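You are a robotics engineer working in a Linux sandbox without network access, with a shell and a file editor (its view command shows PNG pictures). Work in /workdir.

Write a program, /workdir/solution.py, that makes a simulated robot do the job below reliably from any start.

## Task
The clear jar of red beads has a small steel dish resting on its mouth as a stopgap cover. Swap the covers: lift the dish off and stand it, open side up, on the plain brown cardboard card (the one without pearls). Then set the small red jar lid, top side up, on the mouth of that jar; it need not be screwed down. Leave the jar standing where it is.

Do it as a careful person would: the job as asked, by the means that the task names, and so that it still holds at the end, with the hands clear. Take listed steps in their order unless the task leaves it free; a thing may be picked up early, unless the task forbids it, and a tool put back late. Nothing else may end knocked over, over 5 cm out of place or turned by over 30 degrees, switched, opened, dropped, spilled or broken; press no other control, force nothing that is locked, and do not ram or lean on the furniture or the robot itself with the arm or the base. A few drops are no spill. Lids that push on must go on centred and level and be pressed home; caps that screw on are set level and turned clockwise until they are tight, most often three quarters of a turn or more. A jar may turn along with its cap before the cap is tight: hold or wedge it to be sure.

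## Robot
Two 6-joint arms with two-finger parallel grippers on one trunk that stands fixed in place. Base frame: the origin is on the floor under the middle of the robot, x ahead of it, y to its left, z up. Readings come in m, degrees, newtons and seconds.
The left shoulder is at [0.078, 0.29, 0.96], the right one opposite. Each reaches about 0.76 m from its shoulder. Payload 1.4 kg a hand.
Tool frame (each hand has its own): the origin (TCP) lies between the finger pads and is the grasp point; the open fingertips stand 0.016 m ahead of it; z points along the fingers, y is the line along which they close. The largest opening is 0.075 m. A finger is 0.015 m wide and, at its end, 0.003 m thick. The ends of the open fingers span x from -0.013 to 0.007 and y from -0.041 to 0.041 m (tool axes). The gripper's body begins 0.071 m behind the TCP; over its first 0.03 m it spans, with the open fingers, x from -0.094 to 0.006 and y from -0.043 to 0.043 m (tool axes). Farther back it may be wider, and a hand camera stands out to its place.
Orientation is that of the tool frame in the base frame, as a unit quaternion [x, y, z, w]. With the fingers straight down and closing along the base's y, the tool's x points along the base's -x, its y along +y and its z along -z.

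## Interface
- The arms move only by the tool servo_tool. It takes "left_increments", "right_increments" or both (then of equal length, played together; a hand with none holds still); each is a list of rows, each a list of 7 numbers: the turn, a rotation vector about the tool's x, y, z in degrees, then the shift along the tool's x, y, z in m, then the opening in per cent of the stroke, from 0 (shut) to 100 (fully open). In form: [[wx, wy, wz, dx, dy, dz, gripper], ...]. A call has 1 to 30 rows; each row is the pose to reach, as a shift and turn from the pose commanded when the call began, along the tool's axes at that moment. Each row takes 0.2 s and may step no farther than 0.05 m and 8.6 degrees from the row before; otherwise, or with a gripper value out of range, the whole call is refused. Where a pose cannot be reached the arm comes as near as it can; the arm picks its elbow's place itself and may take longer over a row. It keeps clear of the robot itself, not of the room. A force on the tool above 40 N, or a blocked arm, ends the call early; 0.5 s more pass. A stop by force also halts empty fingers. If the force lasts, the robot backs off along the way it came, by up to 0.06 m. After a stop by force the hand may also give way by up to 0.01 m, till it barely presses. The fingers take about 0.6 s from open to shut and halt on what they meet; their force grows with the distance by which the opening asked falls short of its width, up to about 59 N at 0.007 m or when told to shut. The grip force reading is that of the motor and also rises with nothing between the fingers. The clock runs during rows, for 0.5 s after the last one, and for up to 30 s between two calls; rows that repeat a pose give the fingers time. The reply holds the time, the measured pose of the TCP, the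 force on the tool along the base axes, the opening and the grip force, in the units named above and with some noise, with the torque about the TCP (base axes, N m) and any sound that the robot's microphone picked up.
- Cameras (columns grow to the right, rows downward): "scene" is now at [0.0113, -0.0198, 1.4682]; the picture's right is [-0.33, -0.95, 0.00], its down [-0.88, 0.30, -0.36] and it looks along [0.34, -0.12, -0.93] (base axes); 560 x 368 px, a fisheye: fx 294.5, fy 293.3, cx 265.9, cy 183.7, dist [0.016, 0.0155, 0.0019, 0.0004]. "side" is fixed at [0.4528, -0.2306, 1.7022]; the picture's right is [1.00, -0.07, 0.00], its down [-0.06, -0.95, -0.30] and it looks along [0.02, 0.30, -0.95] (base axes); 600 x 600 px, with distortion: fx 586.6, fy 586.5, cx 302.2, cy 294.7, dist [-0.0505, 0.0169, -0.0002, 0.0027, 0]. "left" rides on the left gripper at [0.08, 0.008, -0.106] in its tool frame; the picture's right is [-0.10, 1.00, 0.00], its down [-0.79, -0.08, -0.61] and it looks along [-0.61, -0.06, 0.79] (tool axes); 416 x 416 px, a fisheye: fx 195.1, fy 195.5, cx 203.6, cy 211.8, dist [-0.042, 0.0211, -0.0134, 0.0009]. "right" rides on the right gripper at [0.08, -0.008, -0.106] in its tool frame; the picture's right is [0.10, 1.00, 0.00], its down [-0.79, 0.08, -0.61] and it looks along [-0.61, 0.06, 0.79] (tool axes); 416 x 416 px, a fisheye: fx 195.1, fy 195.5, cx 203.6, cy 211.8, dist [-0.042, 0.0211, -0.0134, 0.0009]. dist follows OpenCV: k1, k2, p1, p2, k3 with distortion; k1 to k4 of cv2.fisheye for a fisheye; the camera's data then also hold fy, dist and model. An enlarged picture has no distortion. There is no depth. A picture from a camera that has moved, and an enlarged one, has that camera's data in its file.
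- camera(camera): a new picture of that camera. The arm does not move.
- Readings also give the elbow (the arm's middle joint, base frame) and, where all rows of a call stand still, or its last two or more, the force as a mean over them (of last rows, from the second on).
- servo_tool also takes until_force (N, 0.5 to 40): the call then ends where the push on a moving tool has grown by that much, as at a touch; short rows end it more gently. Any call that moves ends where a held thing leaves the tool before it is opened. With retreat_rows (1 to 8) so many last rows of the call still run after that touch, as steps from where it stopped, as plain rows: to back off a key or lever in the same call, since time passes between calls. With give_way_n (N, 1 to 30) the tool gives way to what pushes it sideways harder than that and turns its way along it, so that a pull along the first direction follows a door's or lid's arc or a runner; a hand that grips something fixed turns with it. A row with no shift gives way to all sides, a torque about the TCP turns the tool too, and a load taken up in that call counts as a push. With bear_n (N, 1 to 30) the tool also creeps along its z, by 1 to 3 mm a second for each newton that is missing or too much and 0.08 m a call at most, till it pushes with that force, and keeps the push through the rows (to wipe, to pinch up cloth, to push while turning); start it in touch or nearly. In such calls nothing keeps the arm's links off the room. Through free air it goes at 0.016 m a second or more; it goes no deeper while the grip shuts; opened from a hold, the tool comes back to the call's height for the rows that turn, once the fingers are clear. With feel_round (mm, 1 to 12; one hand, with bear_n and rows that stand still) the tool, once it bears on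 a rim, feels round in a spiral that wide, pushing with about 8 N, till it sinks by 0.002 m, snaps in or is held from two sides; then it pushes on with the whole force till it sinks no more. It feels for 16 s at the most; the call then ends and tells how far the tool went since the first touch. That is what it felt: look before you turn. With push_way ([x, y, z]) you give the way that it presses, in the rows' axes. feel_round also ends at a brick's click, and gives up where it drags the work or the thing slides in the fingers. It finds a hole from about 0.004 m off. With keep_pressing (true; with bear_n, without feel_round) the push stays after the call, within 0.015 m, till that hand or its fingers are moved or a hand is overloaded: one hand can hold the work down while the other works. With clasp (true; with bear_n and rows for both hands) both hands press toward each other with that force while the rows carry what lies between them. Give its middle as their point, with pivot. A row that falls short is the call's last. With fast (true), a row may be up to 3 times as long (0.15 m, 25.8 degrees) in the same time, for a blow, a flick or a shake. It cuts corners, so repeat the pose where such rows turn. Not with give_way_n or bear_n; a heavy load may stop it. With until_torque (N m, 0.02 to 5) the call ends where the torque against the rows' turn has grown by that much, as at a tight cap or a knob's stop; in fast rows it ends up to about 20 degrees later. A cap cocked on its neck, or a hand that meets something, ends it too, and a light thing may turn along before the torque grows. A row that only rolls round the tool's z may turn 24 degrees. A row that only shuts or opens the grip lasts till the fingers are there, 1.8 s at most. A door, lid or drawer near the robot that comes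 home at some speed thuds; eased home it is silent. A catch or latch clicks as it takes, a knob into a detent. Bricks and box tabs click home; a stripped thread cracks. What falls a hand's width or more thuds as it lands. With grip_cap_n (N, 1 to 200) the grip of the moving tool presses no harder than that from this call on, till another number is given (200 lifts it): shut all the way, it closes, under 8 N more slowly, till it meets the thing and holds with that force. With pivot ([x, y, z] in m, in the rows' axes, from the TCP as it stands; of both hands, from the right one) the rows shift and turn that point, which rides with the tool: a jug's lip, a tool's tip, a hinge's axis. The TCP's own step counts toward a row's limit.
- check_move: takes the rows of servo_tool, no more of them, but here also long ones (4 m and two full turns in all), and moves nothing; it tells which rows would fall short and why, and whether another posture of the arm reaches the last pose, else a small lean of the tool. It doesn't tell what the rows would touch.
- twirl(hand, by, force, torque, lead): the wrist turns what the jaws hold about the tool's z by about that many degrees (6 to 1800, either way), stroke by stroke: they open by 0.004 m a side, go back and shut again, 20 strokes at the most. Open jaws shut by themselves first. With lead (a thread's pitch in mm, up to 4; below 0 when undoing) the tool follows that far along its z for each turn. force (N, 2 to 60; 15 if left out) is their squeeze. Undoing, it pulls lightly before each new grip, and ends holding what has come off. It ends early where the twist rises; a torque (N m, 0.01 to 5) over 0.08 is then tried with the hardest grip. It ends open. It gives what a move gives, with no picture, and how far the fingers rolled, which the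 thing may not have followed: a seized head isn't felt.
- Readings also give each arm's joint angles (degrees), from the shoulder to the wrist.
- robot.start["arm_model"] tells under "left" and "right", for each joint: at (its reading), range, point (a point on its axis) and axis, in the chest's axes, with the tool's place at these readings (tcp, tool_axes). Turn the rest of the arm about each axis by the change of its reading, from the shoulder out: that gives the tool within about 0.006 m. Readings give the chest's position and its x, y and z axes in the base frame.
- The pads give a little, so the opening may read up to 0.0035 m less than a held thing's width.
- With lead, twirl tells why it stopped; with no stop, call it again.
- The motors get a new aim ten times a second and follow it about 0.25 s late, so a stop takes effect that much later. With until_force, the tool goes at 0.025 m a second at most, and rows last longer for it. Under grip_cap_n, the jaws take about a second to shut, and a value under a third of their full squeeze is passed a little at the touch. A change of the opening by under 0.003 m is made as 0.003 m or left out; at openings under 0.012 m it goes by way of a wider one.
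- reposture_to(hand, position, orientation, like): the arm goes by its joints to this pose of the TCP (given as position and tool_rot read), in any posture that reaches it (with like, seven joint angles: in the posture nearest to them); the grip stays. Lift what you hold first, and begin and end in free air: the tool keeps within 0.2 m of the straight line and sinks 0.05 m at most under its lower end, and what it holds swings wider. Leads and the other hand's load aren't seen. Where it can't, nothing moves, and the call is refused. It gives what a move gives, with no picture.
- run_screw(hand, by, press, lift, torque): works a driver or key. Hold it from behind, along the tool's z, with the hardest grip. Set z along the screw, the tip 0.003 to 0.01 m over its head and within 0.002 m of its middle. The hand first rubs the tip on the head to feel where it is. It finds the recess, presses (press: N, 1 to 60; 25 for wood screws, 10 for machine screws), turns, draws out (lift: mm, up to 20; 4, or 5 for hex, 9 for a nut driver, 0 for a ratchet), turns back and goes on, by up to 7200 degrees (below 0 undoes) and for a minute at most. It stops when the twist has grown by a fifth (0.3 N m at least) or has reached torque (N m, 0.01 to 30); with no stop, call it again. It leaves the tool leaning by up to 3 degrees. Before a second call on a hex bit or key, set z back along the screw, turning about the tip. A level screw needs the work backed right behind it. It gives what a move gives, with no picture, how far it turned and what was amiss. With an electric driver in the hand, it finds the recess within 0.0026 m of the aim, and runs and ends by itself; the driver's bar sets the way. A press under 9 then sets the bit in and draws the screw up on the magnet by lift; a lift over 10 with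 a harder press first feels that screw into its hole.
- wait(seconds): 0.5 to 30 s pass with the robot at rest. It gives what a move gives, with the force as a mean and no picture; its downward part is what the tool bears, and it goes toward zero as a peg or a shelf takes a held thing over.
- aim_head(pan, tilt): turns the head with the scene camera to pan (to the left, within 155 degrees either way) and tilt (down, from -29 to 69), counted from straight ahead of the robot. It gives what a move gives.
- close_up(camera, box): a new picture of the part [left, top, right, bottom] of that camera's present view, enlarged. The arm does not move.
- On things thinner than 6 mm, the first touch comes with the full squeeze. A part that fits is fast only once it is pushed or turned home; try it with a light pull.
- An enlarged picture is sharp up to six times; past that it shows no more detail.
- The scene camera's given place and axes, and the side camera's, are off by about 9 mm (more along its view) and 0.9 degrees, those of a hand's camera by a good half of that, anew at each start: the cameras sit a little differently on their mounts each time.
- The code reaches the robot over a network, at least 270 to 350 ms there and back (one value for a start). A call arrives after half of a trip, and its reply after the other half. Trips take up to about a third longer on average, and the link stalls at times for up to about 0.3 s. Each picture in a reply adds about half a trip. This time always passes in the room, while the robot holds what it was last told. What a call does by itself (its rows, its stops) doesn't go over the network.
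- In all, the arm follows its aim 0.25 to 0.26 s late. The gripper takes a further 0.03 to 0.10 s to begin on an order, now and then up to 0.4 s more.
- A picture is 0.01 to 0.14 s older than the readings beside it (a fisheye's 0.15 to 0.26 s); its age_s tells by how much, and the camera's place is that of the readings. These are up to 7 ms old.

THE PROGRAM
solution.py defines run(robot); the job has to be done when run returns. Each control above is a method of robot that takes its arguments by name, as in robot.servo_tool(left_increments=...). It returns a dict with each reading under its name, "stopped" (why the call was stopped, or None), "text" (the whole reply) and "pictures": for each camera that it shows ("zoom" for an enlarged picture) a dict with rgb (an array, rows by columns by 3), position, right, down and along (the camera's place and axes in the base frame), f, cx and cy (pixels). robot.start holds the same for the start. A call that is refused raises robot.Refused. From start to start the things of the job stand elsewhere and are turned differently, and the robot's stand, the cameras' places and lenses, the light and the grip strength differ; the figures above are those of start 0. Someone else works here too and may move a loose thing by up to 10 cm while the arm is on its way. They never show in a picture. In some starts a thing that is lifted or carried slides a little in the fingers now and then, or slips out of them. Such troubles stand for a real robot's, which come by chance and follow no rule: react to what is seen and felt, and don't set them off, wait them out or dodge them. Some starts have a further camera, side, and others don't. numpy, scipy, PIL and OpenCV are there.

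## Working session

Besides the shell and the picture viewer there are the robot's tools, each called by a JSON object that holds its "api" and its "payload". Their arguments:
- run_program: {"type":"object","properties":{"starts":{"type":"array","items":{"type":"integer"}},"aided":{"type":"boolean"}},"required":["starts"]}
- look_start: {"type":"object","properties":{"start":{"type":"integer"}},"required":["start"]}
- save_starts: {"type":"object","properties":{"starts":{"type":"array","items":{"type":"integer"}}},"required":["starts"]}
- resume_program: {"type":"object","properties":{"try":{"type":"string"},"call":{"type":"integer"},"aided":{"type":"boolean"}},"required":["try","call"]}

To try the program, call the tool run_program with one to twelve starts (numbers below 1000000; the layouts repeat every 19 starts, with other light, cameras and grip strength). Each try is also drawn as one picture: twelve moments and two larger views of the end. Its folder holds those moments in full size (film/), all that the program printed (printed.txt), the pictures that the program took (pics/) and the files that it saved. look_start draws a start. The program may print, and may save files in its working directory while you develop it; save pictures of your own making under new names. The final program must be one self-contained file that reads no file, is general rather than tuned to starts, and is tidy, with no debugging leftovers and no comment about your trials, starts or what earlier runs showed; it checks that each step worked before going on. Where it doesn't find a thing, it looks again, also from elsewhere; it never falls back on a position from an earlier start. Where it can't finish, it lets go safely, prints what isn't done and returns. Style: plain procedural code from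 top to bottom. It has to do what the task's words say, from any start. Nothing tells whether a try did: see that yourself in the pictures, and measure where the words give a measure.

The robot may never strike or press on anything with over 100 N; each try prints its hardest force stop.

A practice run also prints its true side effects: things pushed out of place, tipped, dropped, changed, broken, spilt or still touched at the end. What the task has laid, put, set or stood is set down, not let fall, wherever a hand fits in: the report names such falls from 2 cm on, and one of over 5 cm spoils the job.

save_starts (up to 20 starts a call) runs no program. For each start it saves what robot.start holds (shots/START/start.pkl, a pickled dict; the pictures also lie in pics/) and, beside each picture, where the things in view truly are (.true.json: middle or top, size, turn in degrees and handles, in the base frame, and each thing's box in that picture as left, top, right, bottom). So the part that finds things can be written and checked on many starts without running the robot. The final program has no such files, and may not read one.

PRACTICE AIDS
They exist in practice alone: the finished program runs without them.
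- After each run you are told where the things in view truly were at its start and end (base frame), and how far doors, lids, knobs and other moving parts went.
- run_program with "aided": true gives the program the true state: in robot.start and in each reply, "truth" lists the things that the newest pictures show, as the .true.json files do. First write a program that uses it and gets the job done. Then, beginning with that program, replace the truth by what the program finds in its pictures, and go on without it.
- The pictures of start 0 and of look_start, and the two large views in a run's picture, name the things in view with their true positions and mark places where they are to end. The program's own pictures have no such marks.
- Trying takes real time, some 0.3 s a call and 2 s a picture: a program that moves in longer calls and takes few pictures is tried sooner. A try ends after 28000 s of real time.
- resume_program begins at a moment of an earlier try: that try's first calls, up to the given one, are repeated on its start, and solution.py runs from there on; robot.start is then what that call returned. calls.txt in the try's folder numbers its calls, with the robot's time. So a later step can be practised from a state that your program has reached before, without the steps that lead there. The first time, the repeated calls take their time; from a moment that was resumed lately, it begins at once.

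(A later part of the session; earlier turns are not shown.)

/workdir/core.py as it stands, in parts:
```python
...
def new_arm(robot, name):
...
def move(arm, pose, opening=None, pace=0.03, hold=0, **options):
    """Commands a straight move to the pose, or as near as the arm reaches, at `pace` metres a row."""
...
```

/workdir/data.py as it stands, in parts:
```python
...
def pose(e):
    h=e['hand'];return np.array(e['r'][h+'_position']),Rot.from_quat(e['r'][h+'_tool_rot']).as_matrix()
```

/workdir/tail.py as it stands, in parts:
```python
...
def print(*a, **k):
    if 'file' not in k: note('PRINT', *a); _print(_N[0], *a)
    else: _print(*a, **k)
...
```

{"api": "resume_program", "payload": {"try": "021_start126", "call": 102, "aided": true}}

```text
start 126: the program ran to its end; ended at 153 s after 21 calls; force stops 0; side effects: none; picture: runs/025_start126/film.png
truly, at the start (base frame, m): steel dish middle [0.465, -0.04, 0.865], turned 28.0 degrees; plain winding card middle [0.412, 0.281, 0.761], turned -121.0 degrees; jar lid middle [0.551, -0.056, 0.766], turned -45.0 degrees; red bead jar middle [0.465, -0.04, 0.804], turned 28.0 degrees; teal floss middle [0.311, 0.411, 0.761]; upper front lock middle [0.573, 0.335, 0.831], turned to -0.0 degrees (shut 0.0, open 80.0); front leg section middle [0.587, 0.352, 0.867], slid to -0.0 (shut 0.0, open 0.15); lower front lock middle [0.567, 0.329, 0.805], turned to -0.0 degrees (shut 0.0, open 80.0); front tripod leg middle [0.6, 0.365, 0.919], turned to -0.0 degrees (shut -1.0, open 16.0); front leg foot section middle [0.583, 0.346, 0.846], slid to -0.0 (shut 0.0, open 0.15); teal floss reel middle [0.237, 0.456, 0.786], turned -45.0 degrees; front leg brace middle [0.609, 0.374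, 0.846], turned to 0.0 degrees (shut -2.0, open 60.0); tilt lock knob middle [0.616, 0.407, 1.096], turned to 0.0 degrees (shut 0.0, open 120.0); tripod middle [0.636, 0.403, 0.951], turned -45.0 degrees; floss strand middle [0.65, 0.13, 0.76]; glass bowl middle [0.655, 0.246, 0.784], turned -45.0 degrees
truly, at the end (base frame, m): steel dish middle [0.411, 0.283, 0.779], turned 50.0 degrees; plain winding card middle [0.412, 0.281, 0.761], turned -121.0 degrees; jar lid middle [0.459, -0.043, 0.848], turned -48.0 degrees; red bead jar middle [0.459, -0.043, 0.804], turned 27.0 degrees; teal floss reel middle [0.237, 0.456, 0.786], turned -45.0 degrees; tassel floss middle [0.667, 0.106, 0.763]; tassel floss middle [0.668, 0.105, 0.761]; tassel floss middle [0.669, 0.105, 0.762]; tassel floss middle [0.669, 0.107, 0.763]; floss strand middle [0.65, 0.13, 0.76]; tassel floss middle [0.672, 0.106, 0.763]; tassel floss middle [0.675, 0.105, 0.763]; tassel floss middle [0.673, 0.108, 0.761]; tassel floss middle [0.672, 0.11, 0.763]; teal floss middle [0.311, 0.411, 0.761]; tassel floss middle [0.673, 0.11, 0.763]
truly, parts that move: upper front lock turns from 0 (shut) to 80 (open) degrees: -0 at the start, -0 to -0 on the way, -0 at the end; front leg section slides from 0 (shut) to 150 (open) mm: -0 at the start, -0 to -0 on the way, -0 at the end; lower front lock turns from 0 (shut) to 80 (open) degrees: -0 at the start, -0 to -0 on the way, -0 at the end; front tripod leg turns from -1 (shut) to 16 (open) degrees: -0 at the start, -0 to -0 on the way, -0 at the end; front leg foot section slides from 0 (shut) to 150 (open) mm: -0 at the start, -0 to -0 on the way, -0 at the end; front leg brace turns from -2 (shut) to 60 (open) degrees: 0 at the start, 0 to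 0 on the way, 0 at the end; tilt lock knob turns from 0 (shut) to 120 (open) degrees: 0 at the start, 0 to 0 on the way, 0 at the end
start [460.2 -37.2 864.5] gap 44.4 [([0.464, -0.04, 0.85], 6, -48.0), ([0.465, -0.04, 0.804], 0, 28.0)]
[{'name': 'jar lid', 'centre': [0.464, -0.04, 0.85], 'size': [0.046, 0.046, 0.013], 'yaw': -48.0, 'tilt': 6, 'foot_top_z': [0.841, 0.859]}]
level 0 [460.1 -36.8 863.5] gap 44.4 [([0.464, -0.04, 0.85], 5, -48.0), ([0.464, -0.04, 0.804], 0, 27.0)]
level 1 [460.4 -36.7 863.3] gap 44.4 [([0.464, -0.04, 0.849], 4, -48.0), ([0.464, -0.04, 0.804], 0, 27.0)]
level 2 [460.9 -36.6 862.9] gap 44.4 [([0.464, -0.04, 0.849], 3, -48.0), ([0.464, -0.04, 0.804], 0, 27.0)]
level 3 [460.7 -36.7 862.4] gap 44.4 [([0.464, -0.04, 0.849], 2, -48.0), ([0.465, -0.039, 0.805], 2, 27.0)]
level 4 [461.8 -35.9 862.4] gap 44.4 [([0.465, -0.04, 0.848], 1, -48.0), ([0.466, -0.039, 0.804], 1, 27.0)]
level 5 [462.9 -35.5 861.7] gap 44.4 [([0.466, -0.039, 0.848], 0, -48.0), ([0.466, -0.039, 0.804], 0, 27.0)]
level 6 [463.9 -34.2 862.2] gap 44.4 [([0.467, -0.038, 0.848], 1, -48.0), ([0.467, -0.038, 0.804], 1, 27.0)]
level 7 [464.9 -33.8 862.3] gap 44.4 [([0.468, -0.038, 0.848], 1, -48.0), ([0.467, -0.038, 0.804], 1, 27.0)]
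open [460.1 -37.3 864. ] gap 67.4 [([0.459, -0.043, 0.848], 0, -48.0), ([0.459, -0.043, 0.804], 0, 27.0)]
```

```bash
cd /workdir && grep -v "check_load\|fit .* jar_under" runs/021_start127/notes.txt | awk '$1>=60' | grep -v "sight<pick" | cut -c1-125 | sed -n '1p;12,150p' | sed 's/grip .*//; s/gap .*//'
```

```text
60 hunt 25 jar [array([ 532., -140.,  848.]), array([636.,  24., 848.]), array([848., 120., 848.]), array([580.,  24., 848.])
76   move steer r at [ 594.3 -149.2  781.2] by [-0.  0. -6.] lead [-2.  -1.3 -6.4] 
78   move pick r at [ 594.1 -149.3  780.8] by [ 0.   0.1 -0.1] lead [-1.8 -1.2 -6. ] 
79   move rise r at [ 589.5 -150.7  819.9] by [-4.6 -1.4 39.1] lead [ 4.6  1.4 10.9] 
79 PICKED [ 7.8 -0.6 15.3]
80   move rise r at [ 587.6 -151.4  901.6] by [-1.9 -0.7 81.7] lead [ 1.9  0.7 11.7] 
81   move travel r at [626.9  20.2 918.9] by [ 39.3 171.6  17.3] lead [ 0.8  0.4 -5.6] 
83 fit 36 sight<find_near jar share 0.91 at [654.9  35.4 856.2] moved [20.3 11.7  8.2] tilt [ 0.9 -0.4]
84 OFFSET [-23.    0.4  47.3] lid tilt [-6.3  0.5] jar [-0.2 -1.1] 
85   move steer r at [646.5  30.9 909.8] by [19.6 11.4 -8.3] lead [ 0.  -0.5 -6.2] 
86 OFFSET [-1.   3.9 38.6] lid tilt [-5.7  0.3] jar [-0.3 -1.1] 
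87   move steer r at [645.2  27.1 891.9] by [ -1.   -3.4 -17.4] lead [ 2.4 -0.4  1.6] 
88 OFFSET [-3.1  1.3 19.8] lid tilt [-5.  -0.1] jar [-0.4 -1.1] 
89   move steer r at [646.4  27.3 877.9] by [  1.4   0.8 -13.3] lead [ 2.3 -0.7  7.5] 
90 OFFSET [-2.6  0.8  6.1] lid tilt [-5.5  0.1] jar [-0.7 -1.2] 
91   move steer r at [647.3  27.6 877.4] by [ 1.   0.9 -0. ] lead [ 2. -1.  5.] 
92 OFFSET [-1.2  0.6  5.7] lid tilt [-5.8  0. ] jar [-0.7 -1.2] 
93   move steer r at [646.1  27.1 872.7] by [-1.1  0.  -4. ] lead [ 2.7 -0.8  6.7] 
94 OFFSET [-2.7  0.4  0.6] lid tilt [-5.5  0.4] jar [-0.6 -1.4] 
95   move steer r at [646.5  27.1 872.8] by [0.3 0.7 0.9] lead [3.8 0.3 3.6] 
96 OFFSET [-2.   0.3  1.2] lid tilt [-5.6  0.4] jar [-0.6 -1.4] 
97   move steer r at [647.1  27.5 873.1] by [0.7 0.9 0.6] lead [3.2 0.2 0.3] 
98 OFFSET [-1.1  0.2  2. ] lid tilt [-5.9  0.3] jar [-0.6 -1.2] 
99   move steer r at [649.2  28.5 874.4] by [2.3 1.7 1.6] lead [ 0.5 -1.  -4. ] 
100 OFFSET [1.5 0.2 3.3] lid tilt [-6.7  0.2] jar [-0.6 -1.3] 
101   move steer r at [649.2  28.5 873.9] by [ 0.2  0.6 -0.1] lead [-2.  -2.3 -4.5] 
102 OFFSET [1.3 0.1 2.7] lid tilt [-7.2  0.3] jar [-0.6 -1.3] 
103   move rise r at [648.9  28.7 910.8] by [-0.1  0.6 37.4] lead [ 0.1 -0.6  2.5] 
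104   move travel r at [645.9  28.2 918. ] by [-3.  -0.5  7.2] lead [-0.3  2.1 -4.7] 
106 fit 58 sight<find_near jar share 0.82 at [655.5  35.4 855.8] moved [ 0.5  0.  -0.4] tilt [ 1.1 -0.4]
107 OFFSET [-4.1 -1.1 47.9] lid tilt [-6.2  1.7] jar [ 0.9 -1.6] 
108   move steer r at [647.   30.  908.7] by [ 1.3  2.3 -8.9] lead [ 0.4  1.4 -5.3] 
109 OFFSET [-1.3  1.7 36.9] lid tilt [-4.8 -0.4] jar [-0.3 -1.1] 
110   move steer r at [643.8  28.3 877.6] by [ -2.8  -1.7 -30.2] lead [ 3.7  1.2 15.6] 
111 OFFSET [-5.   1.6  5.2] lid tilt [-3.9 -0.5] jar [-0.7 -1.2] 
112   move steer r at [648.7  29.7 889. ] by [ 4.8  1.9 11.9] lead [ 1.7 -0.3  3.2] 
113 OFFSET [ 0.6  1.6 17.3] lid tilt [-5.4 -0.7] jar [-0.6 -0.9] 
114   move steer r at [645.6  27.7 872.7] by [ -2.8  -1.6 -15.7] lead [ 3.  -0.4 12.4] 
115 OFFSET [-3.2  0.4  0.5] lid tilt [-5.  -0.1] jar [-0.8 -1.2] 
116   move steer r at [647.6  28.5 876.8] by [1.7 1.4 4.5] lead [ 2.9 -0.   5.4] 
117 OFFSET [-0.7  0.3  5.3] lid tilt [-5.7 -0.1] jar [-0.7 -1.1] 
118   move steer r at [648.3  29.  877.8] by [0.7 1.  1.4] lead [ 1.3 -0.9  1.4] 
119 OFFSET [1.4 0.3 6.1] lid tilt [-6.2  0. ] jar [-0.5 -1.2] 
120   move steer r at [646.6  28.2 870.8] by [-1.8 -0.7 -6.5] lead [ 0.6 -1.2  7.3] 
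121 OFFSET [-3.2  0.1 -1. ] lid tilt [-5.9 -0.1] jar [-0.7 -1.2] 
122   move steer r at [646.7  28.2 871. ] by [0.3 0.4 0.6] lead [2.2 0.2 4.1] 
123 OFFSET [-1.7 -0.2 -0.4] lid tilt [-6.3  0.3] jar [-0.7 -1.3] 
124   move steer r at [648.7  29.4 875.1] by [2.3 1.5 4.6] lead [ 0.8  0.  -2.9] 
125 OFFSET [ 1.6 -0.1  4. ] lid tilt [-7.   0.2] jar [-0.5 -1.3] 
126   move steer r at [648.6  30.6 873.9] by [ 0.1  1.6 -0.7] lead [-1.7 -2.5 -2.8] 
127 OFFSET [ 1.7 -0.1  2.7] lid tilt [-6.9  0.1] jar [-0.7 -1.2] 
128   move steer r at [648.1  30.8 873.9] by [-0.4  0.9  0.4] lead [-3.9 -3.7 -5.8] 
129 OFFSET [2.6 0.  2.7] lid tilt [-7.7 -0. ] jar [-0.6 -1.1] 
130   move rise r at [647.   29.6 912.5] by [-1.1 -0.4 38.9] lead [1.1 0.4 0.7] 
131   move travel r at [645.7  29.1 917.6] by [-1.3 -0.5  5.1] lead [ 0.2  1.9 -4.4] 
133 fit 84 sight<find_near jar share 0.84 at [657.8  36.7 854.1] moved [ 2.4  1.3 -1.7] tilt [-0.1  0.1]
134 OFFSET [-0.5 -1.1 46.3] lid tilt [-5.8  0.5] jar [-0.4 -1. ] 
135   move steer r at [642.9  28.4 894.7] by [ -2.5  -0.5 -22.4] lead [1.6 2.3 8.5] 
136 OFFSET [-5.3 -0.2 23. ] lid tilt [-4.2  0.3] jar [-0.7 -1.1] 
137   move steer r at [645.   29.1 880.8] by [  2.3   1.2 -13.5] lead [ 2.4  2.7 12.9] 
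138 OFFSET [-2.9  1.   9.1] lid tilt [-5.2  0.3] jar [-0.6 -1.2] 
139   move steer r at [647.   29.3 882.1] by [1.7 0.5 1.6] lead [1.9 1.5 8. ] 
140 OFFSET [-0.3  1.1 10.4] lid tilt [-5.9  0.2] jar [-0.5 -1.1] 
141   move steer r at [647.   28.2 877.2] by [ 0.3 -0.9 -4.4] lead [1.4 0.9 8.7] 
142 OFFSET [-1.1  0.9  5.4] lid tilt [-5.8  0.2] jar [-0.6 -1.2] 
143   move steer r at [646.3  27.7 871.9] by [-0.7 -0.3 -5. ] lead [ 2.   0.3 11. ] 
144 OFFSET [-3.7  0.7  0.1] lid tilt [-5.4  0.1] jar [-0.8 -1.3] 
145   move steer r at [646.6  27.7 872.5] by [0.7 0.5 1.1] lead [3.9 0.9 7.4] 
146 OFFSET [-2.6  0.5  1.3] lid tilt [-5.6  0. ] jar [-0.8 -1.2] 
147   move steer r at [648.6  28.2 876.2] by [2.1 0.9 3.8] lead [2.5 0.5 0.7] 
148 OFFSET [0.2 0.1 5. ] lid tilt [-6.2  0.1] jar [-0.7 -1.1] 
149   move steer r at [649.4  28.8 874.6] by [ 1.   1.1 -0.9] lead [ 0.2 -0.9 -0.7] 
150 OFFSET [0.4 0.1 3.6] lid tilt [-6.5  0.1] jar [-0.8 -1.2] 
151   move steer r at [649.9  29.1 874.3] by [0.7 0.6 0.3] lead [-2.  -1.9 -3.5] 
152 OFFSET [0.8 0.1 3.1] lid tilt [-7.7 -0. ] jar [-0.4 -0.8] 
153   move steer r at [648.9  28.9 873.8] by [-0.8  0.4 -0. ] lead [-2.9 -2.8 -4. ] 
154 OFFSET [0.6 0.1 3.1] lid tilt [-7.4 -0. ] jar [-0.8 -1.1] 
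155   move steer r at [648.7  28.7 874.1] by [-0.   0.1  0.9] lead [-4.6 -3.4 -5.3] 
156 OFFSET [1.2 0.1 3.1] lid tilt [-8.  -0.1] jar [-0.8 -1. ] 
157   move steer r at [647.4  28.1 874.3] by [-1.1 -0.3  0.8] lead [-5.5 -3.9 -6.6] 
158 OFFSET [0.8 0.1 3. ] lid tilt [-7.3 -0.1] jar [-1.6 -1.4] 
159   move rise r at [648.5  28.1 918.4] by [ 1.3  0.8 44.8] lead [-1.3 -0.8 -5.1] 
160   move travel r at [650.2  30.9 918.4] by [1.7 2.8 0. ] lead [-2.1  1.2 -5.1] 
162 fit 112 sight<find_near jar share 0.83 at [656.4  35.5 855.3] moved [-1.4 -1.2  1.2] tilt [ 0.9 -0.4]
163 OFFSET [ 2.2 -1.4 47.8] lid tilt [-7.4  0.7] jar [ 1.  -0.6] 
164   move steer r at [644.2  28.7 902.7] by [ -5.8  -1.6 -15.4] lead [0.2 1.8 0.9] 
165 OFFSET [-3.6  0.  31.2] lid tilt [-3.6 -0.1] jar [-0.6 -1. ] 
166   move steer r at [643.7  28.3 880.8] by [ -0.5   0.  -21.5] lead [ 2.   2.2 12.4] 
167 OFFSET [-4.7 -0.1  8.8] lid tilt [-4.7  0.4] jar [-0.5 -1.2] 
168   move steer r at [645.2  28.9 883.9] by [1.8 1.2 3.5] lead [2.6 2.4 5.8] 
169 OFFSET [-2.9 -0.  12.7] lid tilt [-5.3  0.2] jar [-0.5 -1.2] 
170   move steer r at [648.5  29.9 884. ] by [3.2 1.4 0.6] lead [0.2 1.4 0.5] 
171 OFFSET [ 1.2  0.6 12.6] lid tilt [-6.4 -0. ] jar [-0.5 -1.2] 
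172   move steer r at [645.8  27.9 871.4] by [ -2.6  -1.5 -12.1] lead [0.9 1.  8.1] 
173 OFFSET [-3.2  0.3 -0.3] lid tilt [-5.7  0.2] jar [-0.8 -1.2] 
174   move steer r at [648.3  29.1 877.5] by [2.7 1.8 6.5] lead [ 0.7  0.3 -0.9] 
175 OFFSET [0.9 0.3 6.4] lid tilt [-6.6  0.3] jar [-0.6 -1.1] 
176   move steer r at [646.6  27.7 870.9] by [-1.5 -0.9 -6. ] lead [0.6 0.2 4.6] 
177 OFFSET [-2.9  0.1 -0.3] lid tilt [-5.8  0.2] jar [-0.8 -1.2] 
178   move steer r at [646.6  27.7 870.5] by [ 0.2  0.6 -0. ] lead [1.8 0.7 2. ] 
179 OFFSET [-2.5  0.2 -0.4] lid tilt [-5.9  0.1] jar [-0.8 -1.2] 
180   move steer r at [648.9  28.8 874.4] by [2.5 1.8 4.2] lead [ 1.   0.2 -4.8] 
181 OFFSET [0.8 0.1 3.8] lid tilt [-6.6  0.2] jar [-0.7 -1.1] 
182   move steer r at [650.5  29.7 874.2] by [1.7 1.3 0.3] lead [-2.5 -1.9 -5.7] 
183 OFFSET [0.7 0.1 3.2] lid tilt [-7.2  0.2] jar [-0.3 -0.9] 
184   move steer r at [649.9  29.1 873.7] by [-0.5 -0.3  0.2] lead [-3.8 -2.4 -6.2] 
185 OFFSET [1.2 0.2 3. ] lid tilt [-6.9  0.2] jar [-0.8 -1.2] 
186   move rise r at [651.1  30.2 921.6] by [ 1.6  1.5 48.4] lead [-1.6 -1.5 -8.4] 
187   move travel r at [646.9  29.8 918.8] by [-4.2 -0.4 -2.8] lead [-0.3  0.9 -5.6] 
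189 fit 138 sight<find_near jar share 0.83 at [656.6  35.5 855.3] moved [0.2 0.  0. ] tilt [ 0.9 -0.6]
190 OFFSET [-2.1 -0.  48.8] lid tilt [-6.4  1.5] jar [ 0.7 -1.6] 
191   move steer r at [646.8  30.1 912.2] by [ 0.1  0.6 -6.1] lead [ 0.2  0.4 -8.9] 
192 OFFSET [ 1.3  1.1 40.8] lid tilt [-5.7 -0.4] jar [-0.2 -1. ] 
193   move steer r at [642.5  26.5 881.8] by [ -4.   -3.  -29.7] lead [ 2.1  1.5 11.3] 
194 OFFSET [-7.  -0.   9.6] lid tilt [-3.6 -0.1] jar [-0.5 -1.2] 
195   move steer r at [647.1  28.9 893.5] by [ 4.9  2.8 12.3] lead [ 1.2  1.1 -4.1] 
196 OFFSET [-0.9  0.1 22.5] lid tilt [-5.2 -0.4] jar [-0.5 -0.9] 
197   move steer r at [644.4  27.1 872.5] by [ -2.5  -1.3 -20.4] lead [2.9 2.1 7.7] 
198 OFFSET [-4.9 -0.8  0.7] lid tilt [-4.4  0. ] jar [-0.7 -1.2] 
199   move steer r at [648.9  30.4 882.2] by [ 4.7  3.5 10.3] lead [ 1.2  1.2 -4.9] 
200 OFFSET [ 1.7 -0.6 11.2] lid tilt [-6.  -0.2] jar [-0.4 -1. ] 
201   move steer r at [647.1  29.6 873.8] by [-1.7 -0.4 -7.7] lead [ 0.3  0.9 -1. ] 
202 OFFSET [-1.1 -0.8  2.7] lid tilt [-5.3  0. ] jar [-0.7 -1.2] 
203   move steer r at [645.8  29.2 867.9] by [-1.3 -0.  -5.6] lead [0.8 1.4 1.9] 
204 OFFSET [-2.5 -0.1 -3.7] lid tilt [-4.5  0. ] jar [-0.9 -1.5] 
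205   move steer r at [647.   30.1 869.1] by [1.3 1.3 1.7] lead [ 1.8  1.4 -2.3] 
206 OFFSET [-0.4 -0.4 -1.8] lid tilt [-5.4 -0. ] jar [-0.5 -1.1] 
207   move steer r at [648.   30.3 868.3] by [ 1.   0.5 -0.4] lead [ 1.6  1.8 -4.4] 
208 OFFSET [-0.3 -0.2 -2.7] lid tilt [-5.3 -0.1] jar [-0.6 -1.1] 
209   move steer r at [647.9  30.4 866. ] by [ 0.2  0.6 -1.7] lead [ 2.6  2.1 -5.1] 
210 OFFSET [-0.7 -0.2 -4.9] lid tilt [-4.4 -0.1] jar [-1.5 -1.6] 
211   move release r at [649.4  31.1 870. ] by [1.4 1.3 4.2] lead [ 1.1  1.4 -3.1] 
212   move rise r at [650.1  30.4 931.3] by [ 0.7 -0.7 61.3] lead [-0.7  0.7 -1.3] 
213   move release r at [650.5  29.9 931.5] by [ 0.4 -0.5  0.2] lead [-1.1  1.2 -1.5] 
214 fit 161 inspect<inspect lid share 0.98 at [658.8  34.4 850.3] moved [ 1.3 -0.9  1. ] tilt [-0.7 -1.2]
214 fit 162 inspect<inspect jar share 1.00 at [658.7  34.4 857.3] moved [-0.  -0.1  0.5] tilt [-1.6 -1.9]
214 INSPECT lid 0.2 -7.0 1.2
215   move travel l at [ 220.3  419.6 1029.7] by [-0.3  1.3  3. ] lead [-0.3  0.4  0.3] 
216   move rise r at [644.5  25.7 953.4] by [-5.9 -3.7 22.7] lead [0.7 0.8 6.6] 
217   move travel r at [ 217.6 -419.7 1027.9] by [-426.9 -445.4   74.5] lead [ 2.4 -0.3  2.1] 
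```

```bash
cd /workdir && awk '$1>=8 && $1<=70' runs/021_start130/notes.txt | cut -c1-150 | head -75
```

```text
8 fit 3 hunt<survey dish share 0.72 at [593.   64.  766.2] moved [-11.   -4.    6.2] tilt [2.6 1.3]
11 hunt 4 jar [array([560.,  -8., 848.]), array([628., 332., 848.]), array([492.,  52., 848.]), array([836., 440., 848.]), array([348., 248., 848.])]
12 fit 5 hunt<survey jar share 0.56 at [557.2  -9.2 849.1] moved [-2.8 -1.2  1.1] tilt [-2.1 -0.7]
13 fit 6 hunt<survey jar share 0.40 at [632.6 331.5 843.6] moved [ 4.6 -0.5 -4.4] tilt [-0.3  0.8]
14 fit 7 hunt<survey jar share 0.45 at [497.6  54.7 841.4] moved [ 5.6  2.7 -6.6] tilt [2.1 0. ]
15 fit 8 hunt<survey jar share 0.39 at [839.1 435.7 849.9] moved [ 3.1 -4.3  1.9] tilt [0.7 0.7]
16 fit 9 hunt<survey jar share 0.49 at [340.4 254.7 848.5] moved [-7.6  6.7  0.5] tilt [-0.2 -0.1]
19 hunt 10 jar [array([564., -12., 848.]), array([496.,  48., 848.]), array([780., -60., 848.]), array([ 452., -236.,  848.]), array([ 388., -228.,  8
20 fit 11 hunt<survey jar share 0.49 at [567.4 -13.2 842.1] moved [ 3.4 -1.2 -5.9] tilt [-2.9 -0.1]
21 fit 12 hunt<survey jar share 0.40 at [498.6  51.4 845.5] moved [ 2.6  3.4 -2.5] tilt [0.6 0.7]
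22 fit 13 hunt<survey jar share 0.39 at [783.6 -55.6 849.9] moved [3.6 4.4 1.9] tilt [0.  0.2]
23 fit 14 hunt<survey jar share 0.47 at [ 450.1 -233.7  852. ] moved [-1.9  2.3  4. ] tilt [-0.6 -0.4]
24 fit 15 hunt<survey jar share 0.34 at [ 399.1 -215.2  849.9] moved [11.1 12.8  1.9] tilt [0.2 0.1]
27 hunt 16 jar [array([556.,  -4., 848.]), array([624., 336., 848.]), array([488.,  56., 848.]), array([832., 444., 848.]), array([336., 260., 848.])]
28 fit 17 hunt<survey jar share 0.52 at [556.2  -6.  847. ] moved [ 0.2 -2.  -1. ] tilt [-2.7  0.6]
29 fit 18 hunt<survey jar share 0.35 at [622.7 332.8 851. ] moved [-1.3 -3.2  3. ] tilt [ 1.4 -0.6]
30 fit 19 hunt<survey jar share 0.41 at [494.8  56.8 841.6] moved [ 6.8  0.8 -6.4] tilt [1.9 0.1]
31 fit 20 hunt<survey jar share 0.37 at [834.1 438.7 850.6] moved [ 2.1 -5.3  2.6] tilt [-0.2 -0.3]
32 fit 21 hunt<survey jar share 0.35 at [336.3 257.3 848.1] moved [ 0.3 -2.7  0.1] tilt [-0.1 -0. ]
33   move travel l at [ 339.1  178.6 1032.6] by [ 121.5 -240.1    3.7] lead [ 0.9  1.4 -2.6] gap 75.0
34 hunt 22 jar [array([592., 332., 848.]), array([476.,  92., 848.]), array([532.,  44., 848.]), array([836., 332., 848.]), array([808., 380., 848.])]
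35 fit 23 hunt<search jar share 0.59 at [611.8 339.4 836.9] moved [ 19.8   7.4 -11.1] tilt [-0.2  0.7]
36 fit 24 hunt<search jar share 0.41 at [500.7  79.8 832.8] moved [ 24.7 -12.2 -15.2] tilt [-0.3  0.1]
37 fit 25 hunt<search jar share 0.61 at [550.   49.2 845.9] moved [18.   5.2 -2.1] tilt [0.6 0.5]
38 fit 26 hunt<search jar share 0.49 at [812.9 343.8 857.3] moved [-23.1  11.8   9.3] tilt [0.5 1.5]
39 fit 27 hunt<search jar share 0.51 at [804.6 395.3 843.9] moved [-3.4 15.3 -4.1] tilt [0.1 2.5]
40   move travel l at [ 220.   418.4 1028.1] by [-118.3  239.7   -4.6] lead [0.  1.6 1.9] gap 75.0
43 hunt 28 card [array([360., 268., 760.]), array([716., 360., 760.]), array([ 460., -220.,  760.]), array([ 524., -252.,  760.]), array([616., -32., 
44 fit 29 hunt<survey card share 0.95 at [362.3 272.3 750.9] moved [ 2.3  4.3 -9.1] tilt [0.8 0.3]
44 PICK dish left [597.9  64.5 760. ] yaw -14 tilt 28 grip [ 15.  -34.9  40.2] ease 20
45   move travel l at [574.5 120.7 963.7] by [ 354.5 -297.7  -64.4] lead [-0.6 -1.4 -3.7] gap 75.0
46   move travel l at [596.5 113.5 906.6] by [ 22.   -7.2 -57.1] lead [ 0.  -2.2 -3.6] gap 75.0
47 fit 30 sight<pick dish share 0.35 at [557.1  51.8 762. ] moved [-40.8 -12.7   2. ] tilt [3.3 0. ]
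49 fit 31 sight<pick dish share 0.36 at [560.   41.2 750.9] moved [-37.9 -23.3  -9.1] tilt [0.6 1.4]
50 PRINT the dish is not where it was
51   move rise l at [575.  120.7 953.4] by [-21.5   7.5  46.1] lead [-1.2  0.4  6.6] gap 75.0
52   move travel l at [ 221.2  419.8 1029.9] by [-353.8  299.1   76.5] lead [-1.2  0.2  0.1] gap 75.0
53   move travel r at [ 221.  -422.9 1028.8] by [-1.5  0.9 -1.1] lead [-1.   2.9  1.2] gap 75.0
56 hunt 32 dish [array([604.,  68., 760.]), array([532.,  60., 848.]), array([676., 280., 760.]), array([848., -36., 848.]), array([600., 248., 848.])
57 fit 33 hunt<survey dish share 0.64 at [594.3  64.1 764.7] moved [-9.7 -3.9  4.7] tilt [2.4 1.6]
58 fit 34 hunt<survey dish share 0.79 at [546.6  60.3 828.5] moved [ 14.6   0.3 -19.5] tilt [ 1.3 -0.5]
61 hunt 35 card [array([360., 268., 760.]), array([716., 360., 760.]), array([ 460., -220.,  760.]), array([ 520., -252.,  760.]), array([616., -32., 
62 fit 36 hunt<survey card share 0.93 at [362.1 272.2 751.3] moved [ 2.1  4.2 -8.7] tilt [0.8 0.3]
62 PICK dish right [531.2  58.6 848. ] yaw 27 tilt 47 grip [25.1 34.9 33.1] ease 54
63   move travel r at [544.2  15.  962.1] by [323.2 437.9 -66.7] lead [ 2.1  2.  -2.1] gap 75.0
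64   move travel r at [548.1  16.8 948.1] by [  3.9   1.8 -14. ] lead [-1.8  0.2 -8.6] gap 75.0
65 fit 37 sight<pick dish share 0.87 at [547.1  64.4 859. ] moved [15.9  5.8 11. ] tilt [ 0.2 -4.1]
66   move steer r at [558.4  16.6 925.6] by [ 11.1   0.1 -22.5] lead [ 3.1  1.  -1.9] gap 37.9
67 fit 38 sight<pick dish share 0.85 at [548.2  60.2 859.8] moved [ 1.1 -4.2  0.8] tilt [ 0.2 -4.4]
68   move steer r at [567.1  17.  920.7] by [ 9.   0.6 -4.8] lead [-0.4 -1.2 -9.7] gap 37.9
69 fit 39 sight<pick dish share 0.91 at [547.8  59.5 860.3] moved [-0.4 -0.7  0.5] tilt [ 0.2 -4.4]
70   move steer r at [564.2  15.3 899.8] by [ -2.   -1.4 -20.6] lead [-0.9 -1.1 -8.9] gap 37.9
```

```bash
cd /workdir && grep -h "PICK lid" runs/021_start127/notes.txt runs/01[25]_start13/notes.txt runs/021_start12[4]/notes.txt runs/021_start114/notes.txt runs/021_start130/notes.txt| cut -c1-140; for d in runs/01[2356]_* runs/021_*; do [ -f $d/notes.txt ] && echo -n "$(basename $d):$(grep -c OFFSET $d/notes.txt) "; done; cat > rel.py <<'E'

def run(robot):
    np.set_printoptions(precision=1,suppress=True,linewidth=170)
    r=robot.camera(camera='right')
    name='right'
    robot.start['pictures']={name:r['pictures'][name]}
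    r=robot.wait(seconds=0.5); robot.start.update({k:v for k,v in r.items() if k!='pictures'})
    arm=new_arm(robot,name); arm.opening=0
    def show(tag):
        r=robot.camera(camera=name)
        print(tag,arm.pose[0]*1000,'gap %.1f'%(arm.gap*1000),[(t['centre'],t.get('tilt'),t.get('turned',t.get('yaw'))) for t in r['truth'] if t['name'] in('jar lid','red bead jar')])
        return r
    show('start')
    move(arm, arm.aim, opening=90, hold=3)
    show('open')
E
cat core.py rel.py > solution.py
```

```text
62 PICK lid right [ 580.8 -155.2  760. ] yaw 16 tilt 47 grip [ 8.   0.  16.5] ease 77
63 PICK lid right [ 583.5 -144.   760. ] yaw 17 tilt 47 grip [ 8.   0.  16.5] ease 75
81 PICK lid right [ 583.4 -143.9  760. ] yaw 17 tilt 47 grip [ 8.   0.  16.5] ease 75
58 PICK lid right [647.  -9. 760.] yaw 26 tilt 47 grip [ 8.   0.  16.5] ease 29
61 PICK lid right [ 686.2 -152.6  760. ] yaw 13 tilt 47 grip [ 8.   0.  16.5] ease 36
110 PICK lid right [614.3  -9.6 760. ] yaw 68 tilt 47 grip [ 8.   0.  16.5] ease 24
012_start0:11 012_start1:12 012_start10:10 012_start13:15 012_start3:17 012_start6:10 013_start23:11 013_start24:10 013_start27:11 013_start3:10 013_start30:10 013_start31:10 013_start33:11 013_start34:11 015_start1:11 015_start11:10 015_start13:11 015_start14:6 015_start15:11 015_start17:9 015_start4:10 015_start5:11 015_start9:11 016_start12:12 016_start13:0 016_start14:309 016_start16:0 016_start17:209 016_start4:0 016_start5:13 016_start9:22 021_start114:11 021_start115:10 021_start116:14 021_start121:12 021_start122:12 021_start124:9 021_start126:10 021_start127:58 021_start129:11 021_start130:18 021_start131:20 021_start132:11 
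```

{"api": "resume_program", "payload": {"try": "021_start126", "call": 102, "aided": true}}

```text
start 126: the program ran to its end; ended at 142 s after 5 calls; force stops 0; side effects: none; picture: runs/026_start126/film.png
truly, at the start (base frame, m): steel dish middle [0.465, -0.04, 0.865], turned 28.0 degrees; plain winding card middle [0.412, 0.281, 0.761], turned -121.0 degrees; jar lid middle [0.551, -0.056, 0.766], turned -45.0 degrees; red bead jar middle [0.465, -0.04, 0.804], turned 28.0 degrees; teal floss middle [0.311, 0.411, 0.761]; upper front lock middle [0.573, 0.335, 0.831], turned to -0.0 degrees (shut 0.0, open 80.0); front leg section middle [0.587, 0.352, 0.867], slid to -0.0 (shut 0.0, open 0.15); lower front lock middle [0.567, 0.329, 0.805], turned to -0.0 degrees (shut 0.0, open 80.0); front tripod leg middle [0.6, 0.365, 0.919], turned to -0.0 degrees (shut -1.0, open 16.0); front leg foot section middle [0.583, 0.346, 0.846], slid to -0.0 (shut 0.0, open 0.15); teal floss reel middle [0.237, 0.456, 0.786], turned -45.0 degrees; front leg brace middle [0.609, 0.374, 0.846], turned to 0.0 degrees (shut -2.0, open 60.0); tilt lock knob middle [0.616, 0.407, 1.096], turned to 0.0 degrees (shut 0.0, open 120.0); tripod middle [0.636, 0.403, 0.951], turned -45.0 degrees; floss strand middle [0.65, 0.13, 0.76]; glass bowl middle [0.655, 0.246, 0.784], turned -45.0 degrees
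truly, at the end (base frame, m): steel dish middle [0.411, 0.283, 0.779], turned 50.0 degrees; plain winding card middle [0.412, 0.281, 0.761], turned -121.0 degrees; jar lid middle [0.464, -0.04, 0.848], turned -39.0 degrees; red bead jar middle [0.464, -0.04, 0.804], turned 28.0 degrees; teal floss reel middle [0.237, 0.456, 0.786], turned -45.0 degrees; tassel floss middle [0.667, 0.106, 0.763]; tassel floss middle [0.668, 0.105, 0.761]; tassel floss middle [0.669, 0.105, 0.762]; tassel floss middle [0.669, 0.107, 0.763]; floss strand middle [0.65, 0.13, 0.76]; tassel floss middle [0.672, 0.106, 0.763]; tassel floss middle [0.675, 0.105, 0.763]; tassel floss middle [0.673, 0.108, 0.761]; tassel floss middle [0.672, 0.11, 0.763]; tassel floss middle [0.673, 0.11, 0.763]; teal floss middle [0.311, 0.411, 0.761]
truly, parts that move: upper front lock turns from 0 (shut) to 80 (open) degrees: -0 at the start, -0 to -0 on the way, -0 at the end; front leg section slides from 0 (shut) to 150 (open) mm: -0 at the start, -0 to -0 on the way, -0 at the end; lower front lock turns from 0 (shut) to 80 (open) degrees: -0 at the start, -0 to -0 on the way, -0 at the end; front tripod leg turns from -1 (shut) to 16 (open) degrees: -0 at the start, -0 to -0 on the way, -0 at the end; front leg foot section slides from 0 (shut) to 150 (open) mm: -0 at the start, -0 to -0 on the way, -0 at the end; front leg brace turns from -2 (shut) to 60 (open) degrees: 0 at the start, 0 to 0 on the way, 0 at the end; tilt lock knob turns from 0 (shut) to 120 (open) degrees: 0 at the start, 0 to 0 on the way, 0 at the end
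start [460.2 -37.2 864.5] gap 44.4 [([0.464, -0.04, 0.85], 6, -48.0), ([0.465, -0.04, 0.804], 0, 28.0)]
open [459.8 -36.9 864.2] gap 67.4 [([0.464, -0.04, 0.848], 0, -39.0), ([0.464, -0.04, 0.804], 0, 28.0)]
```

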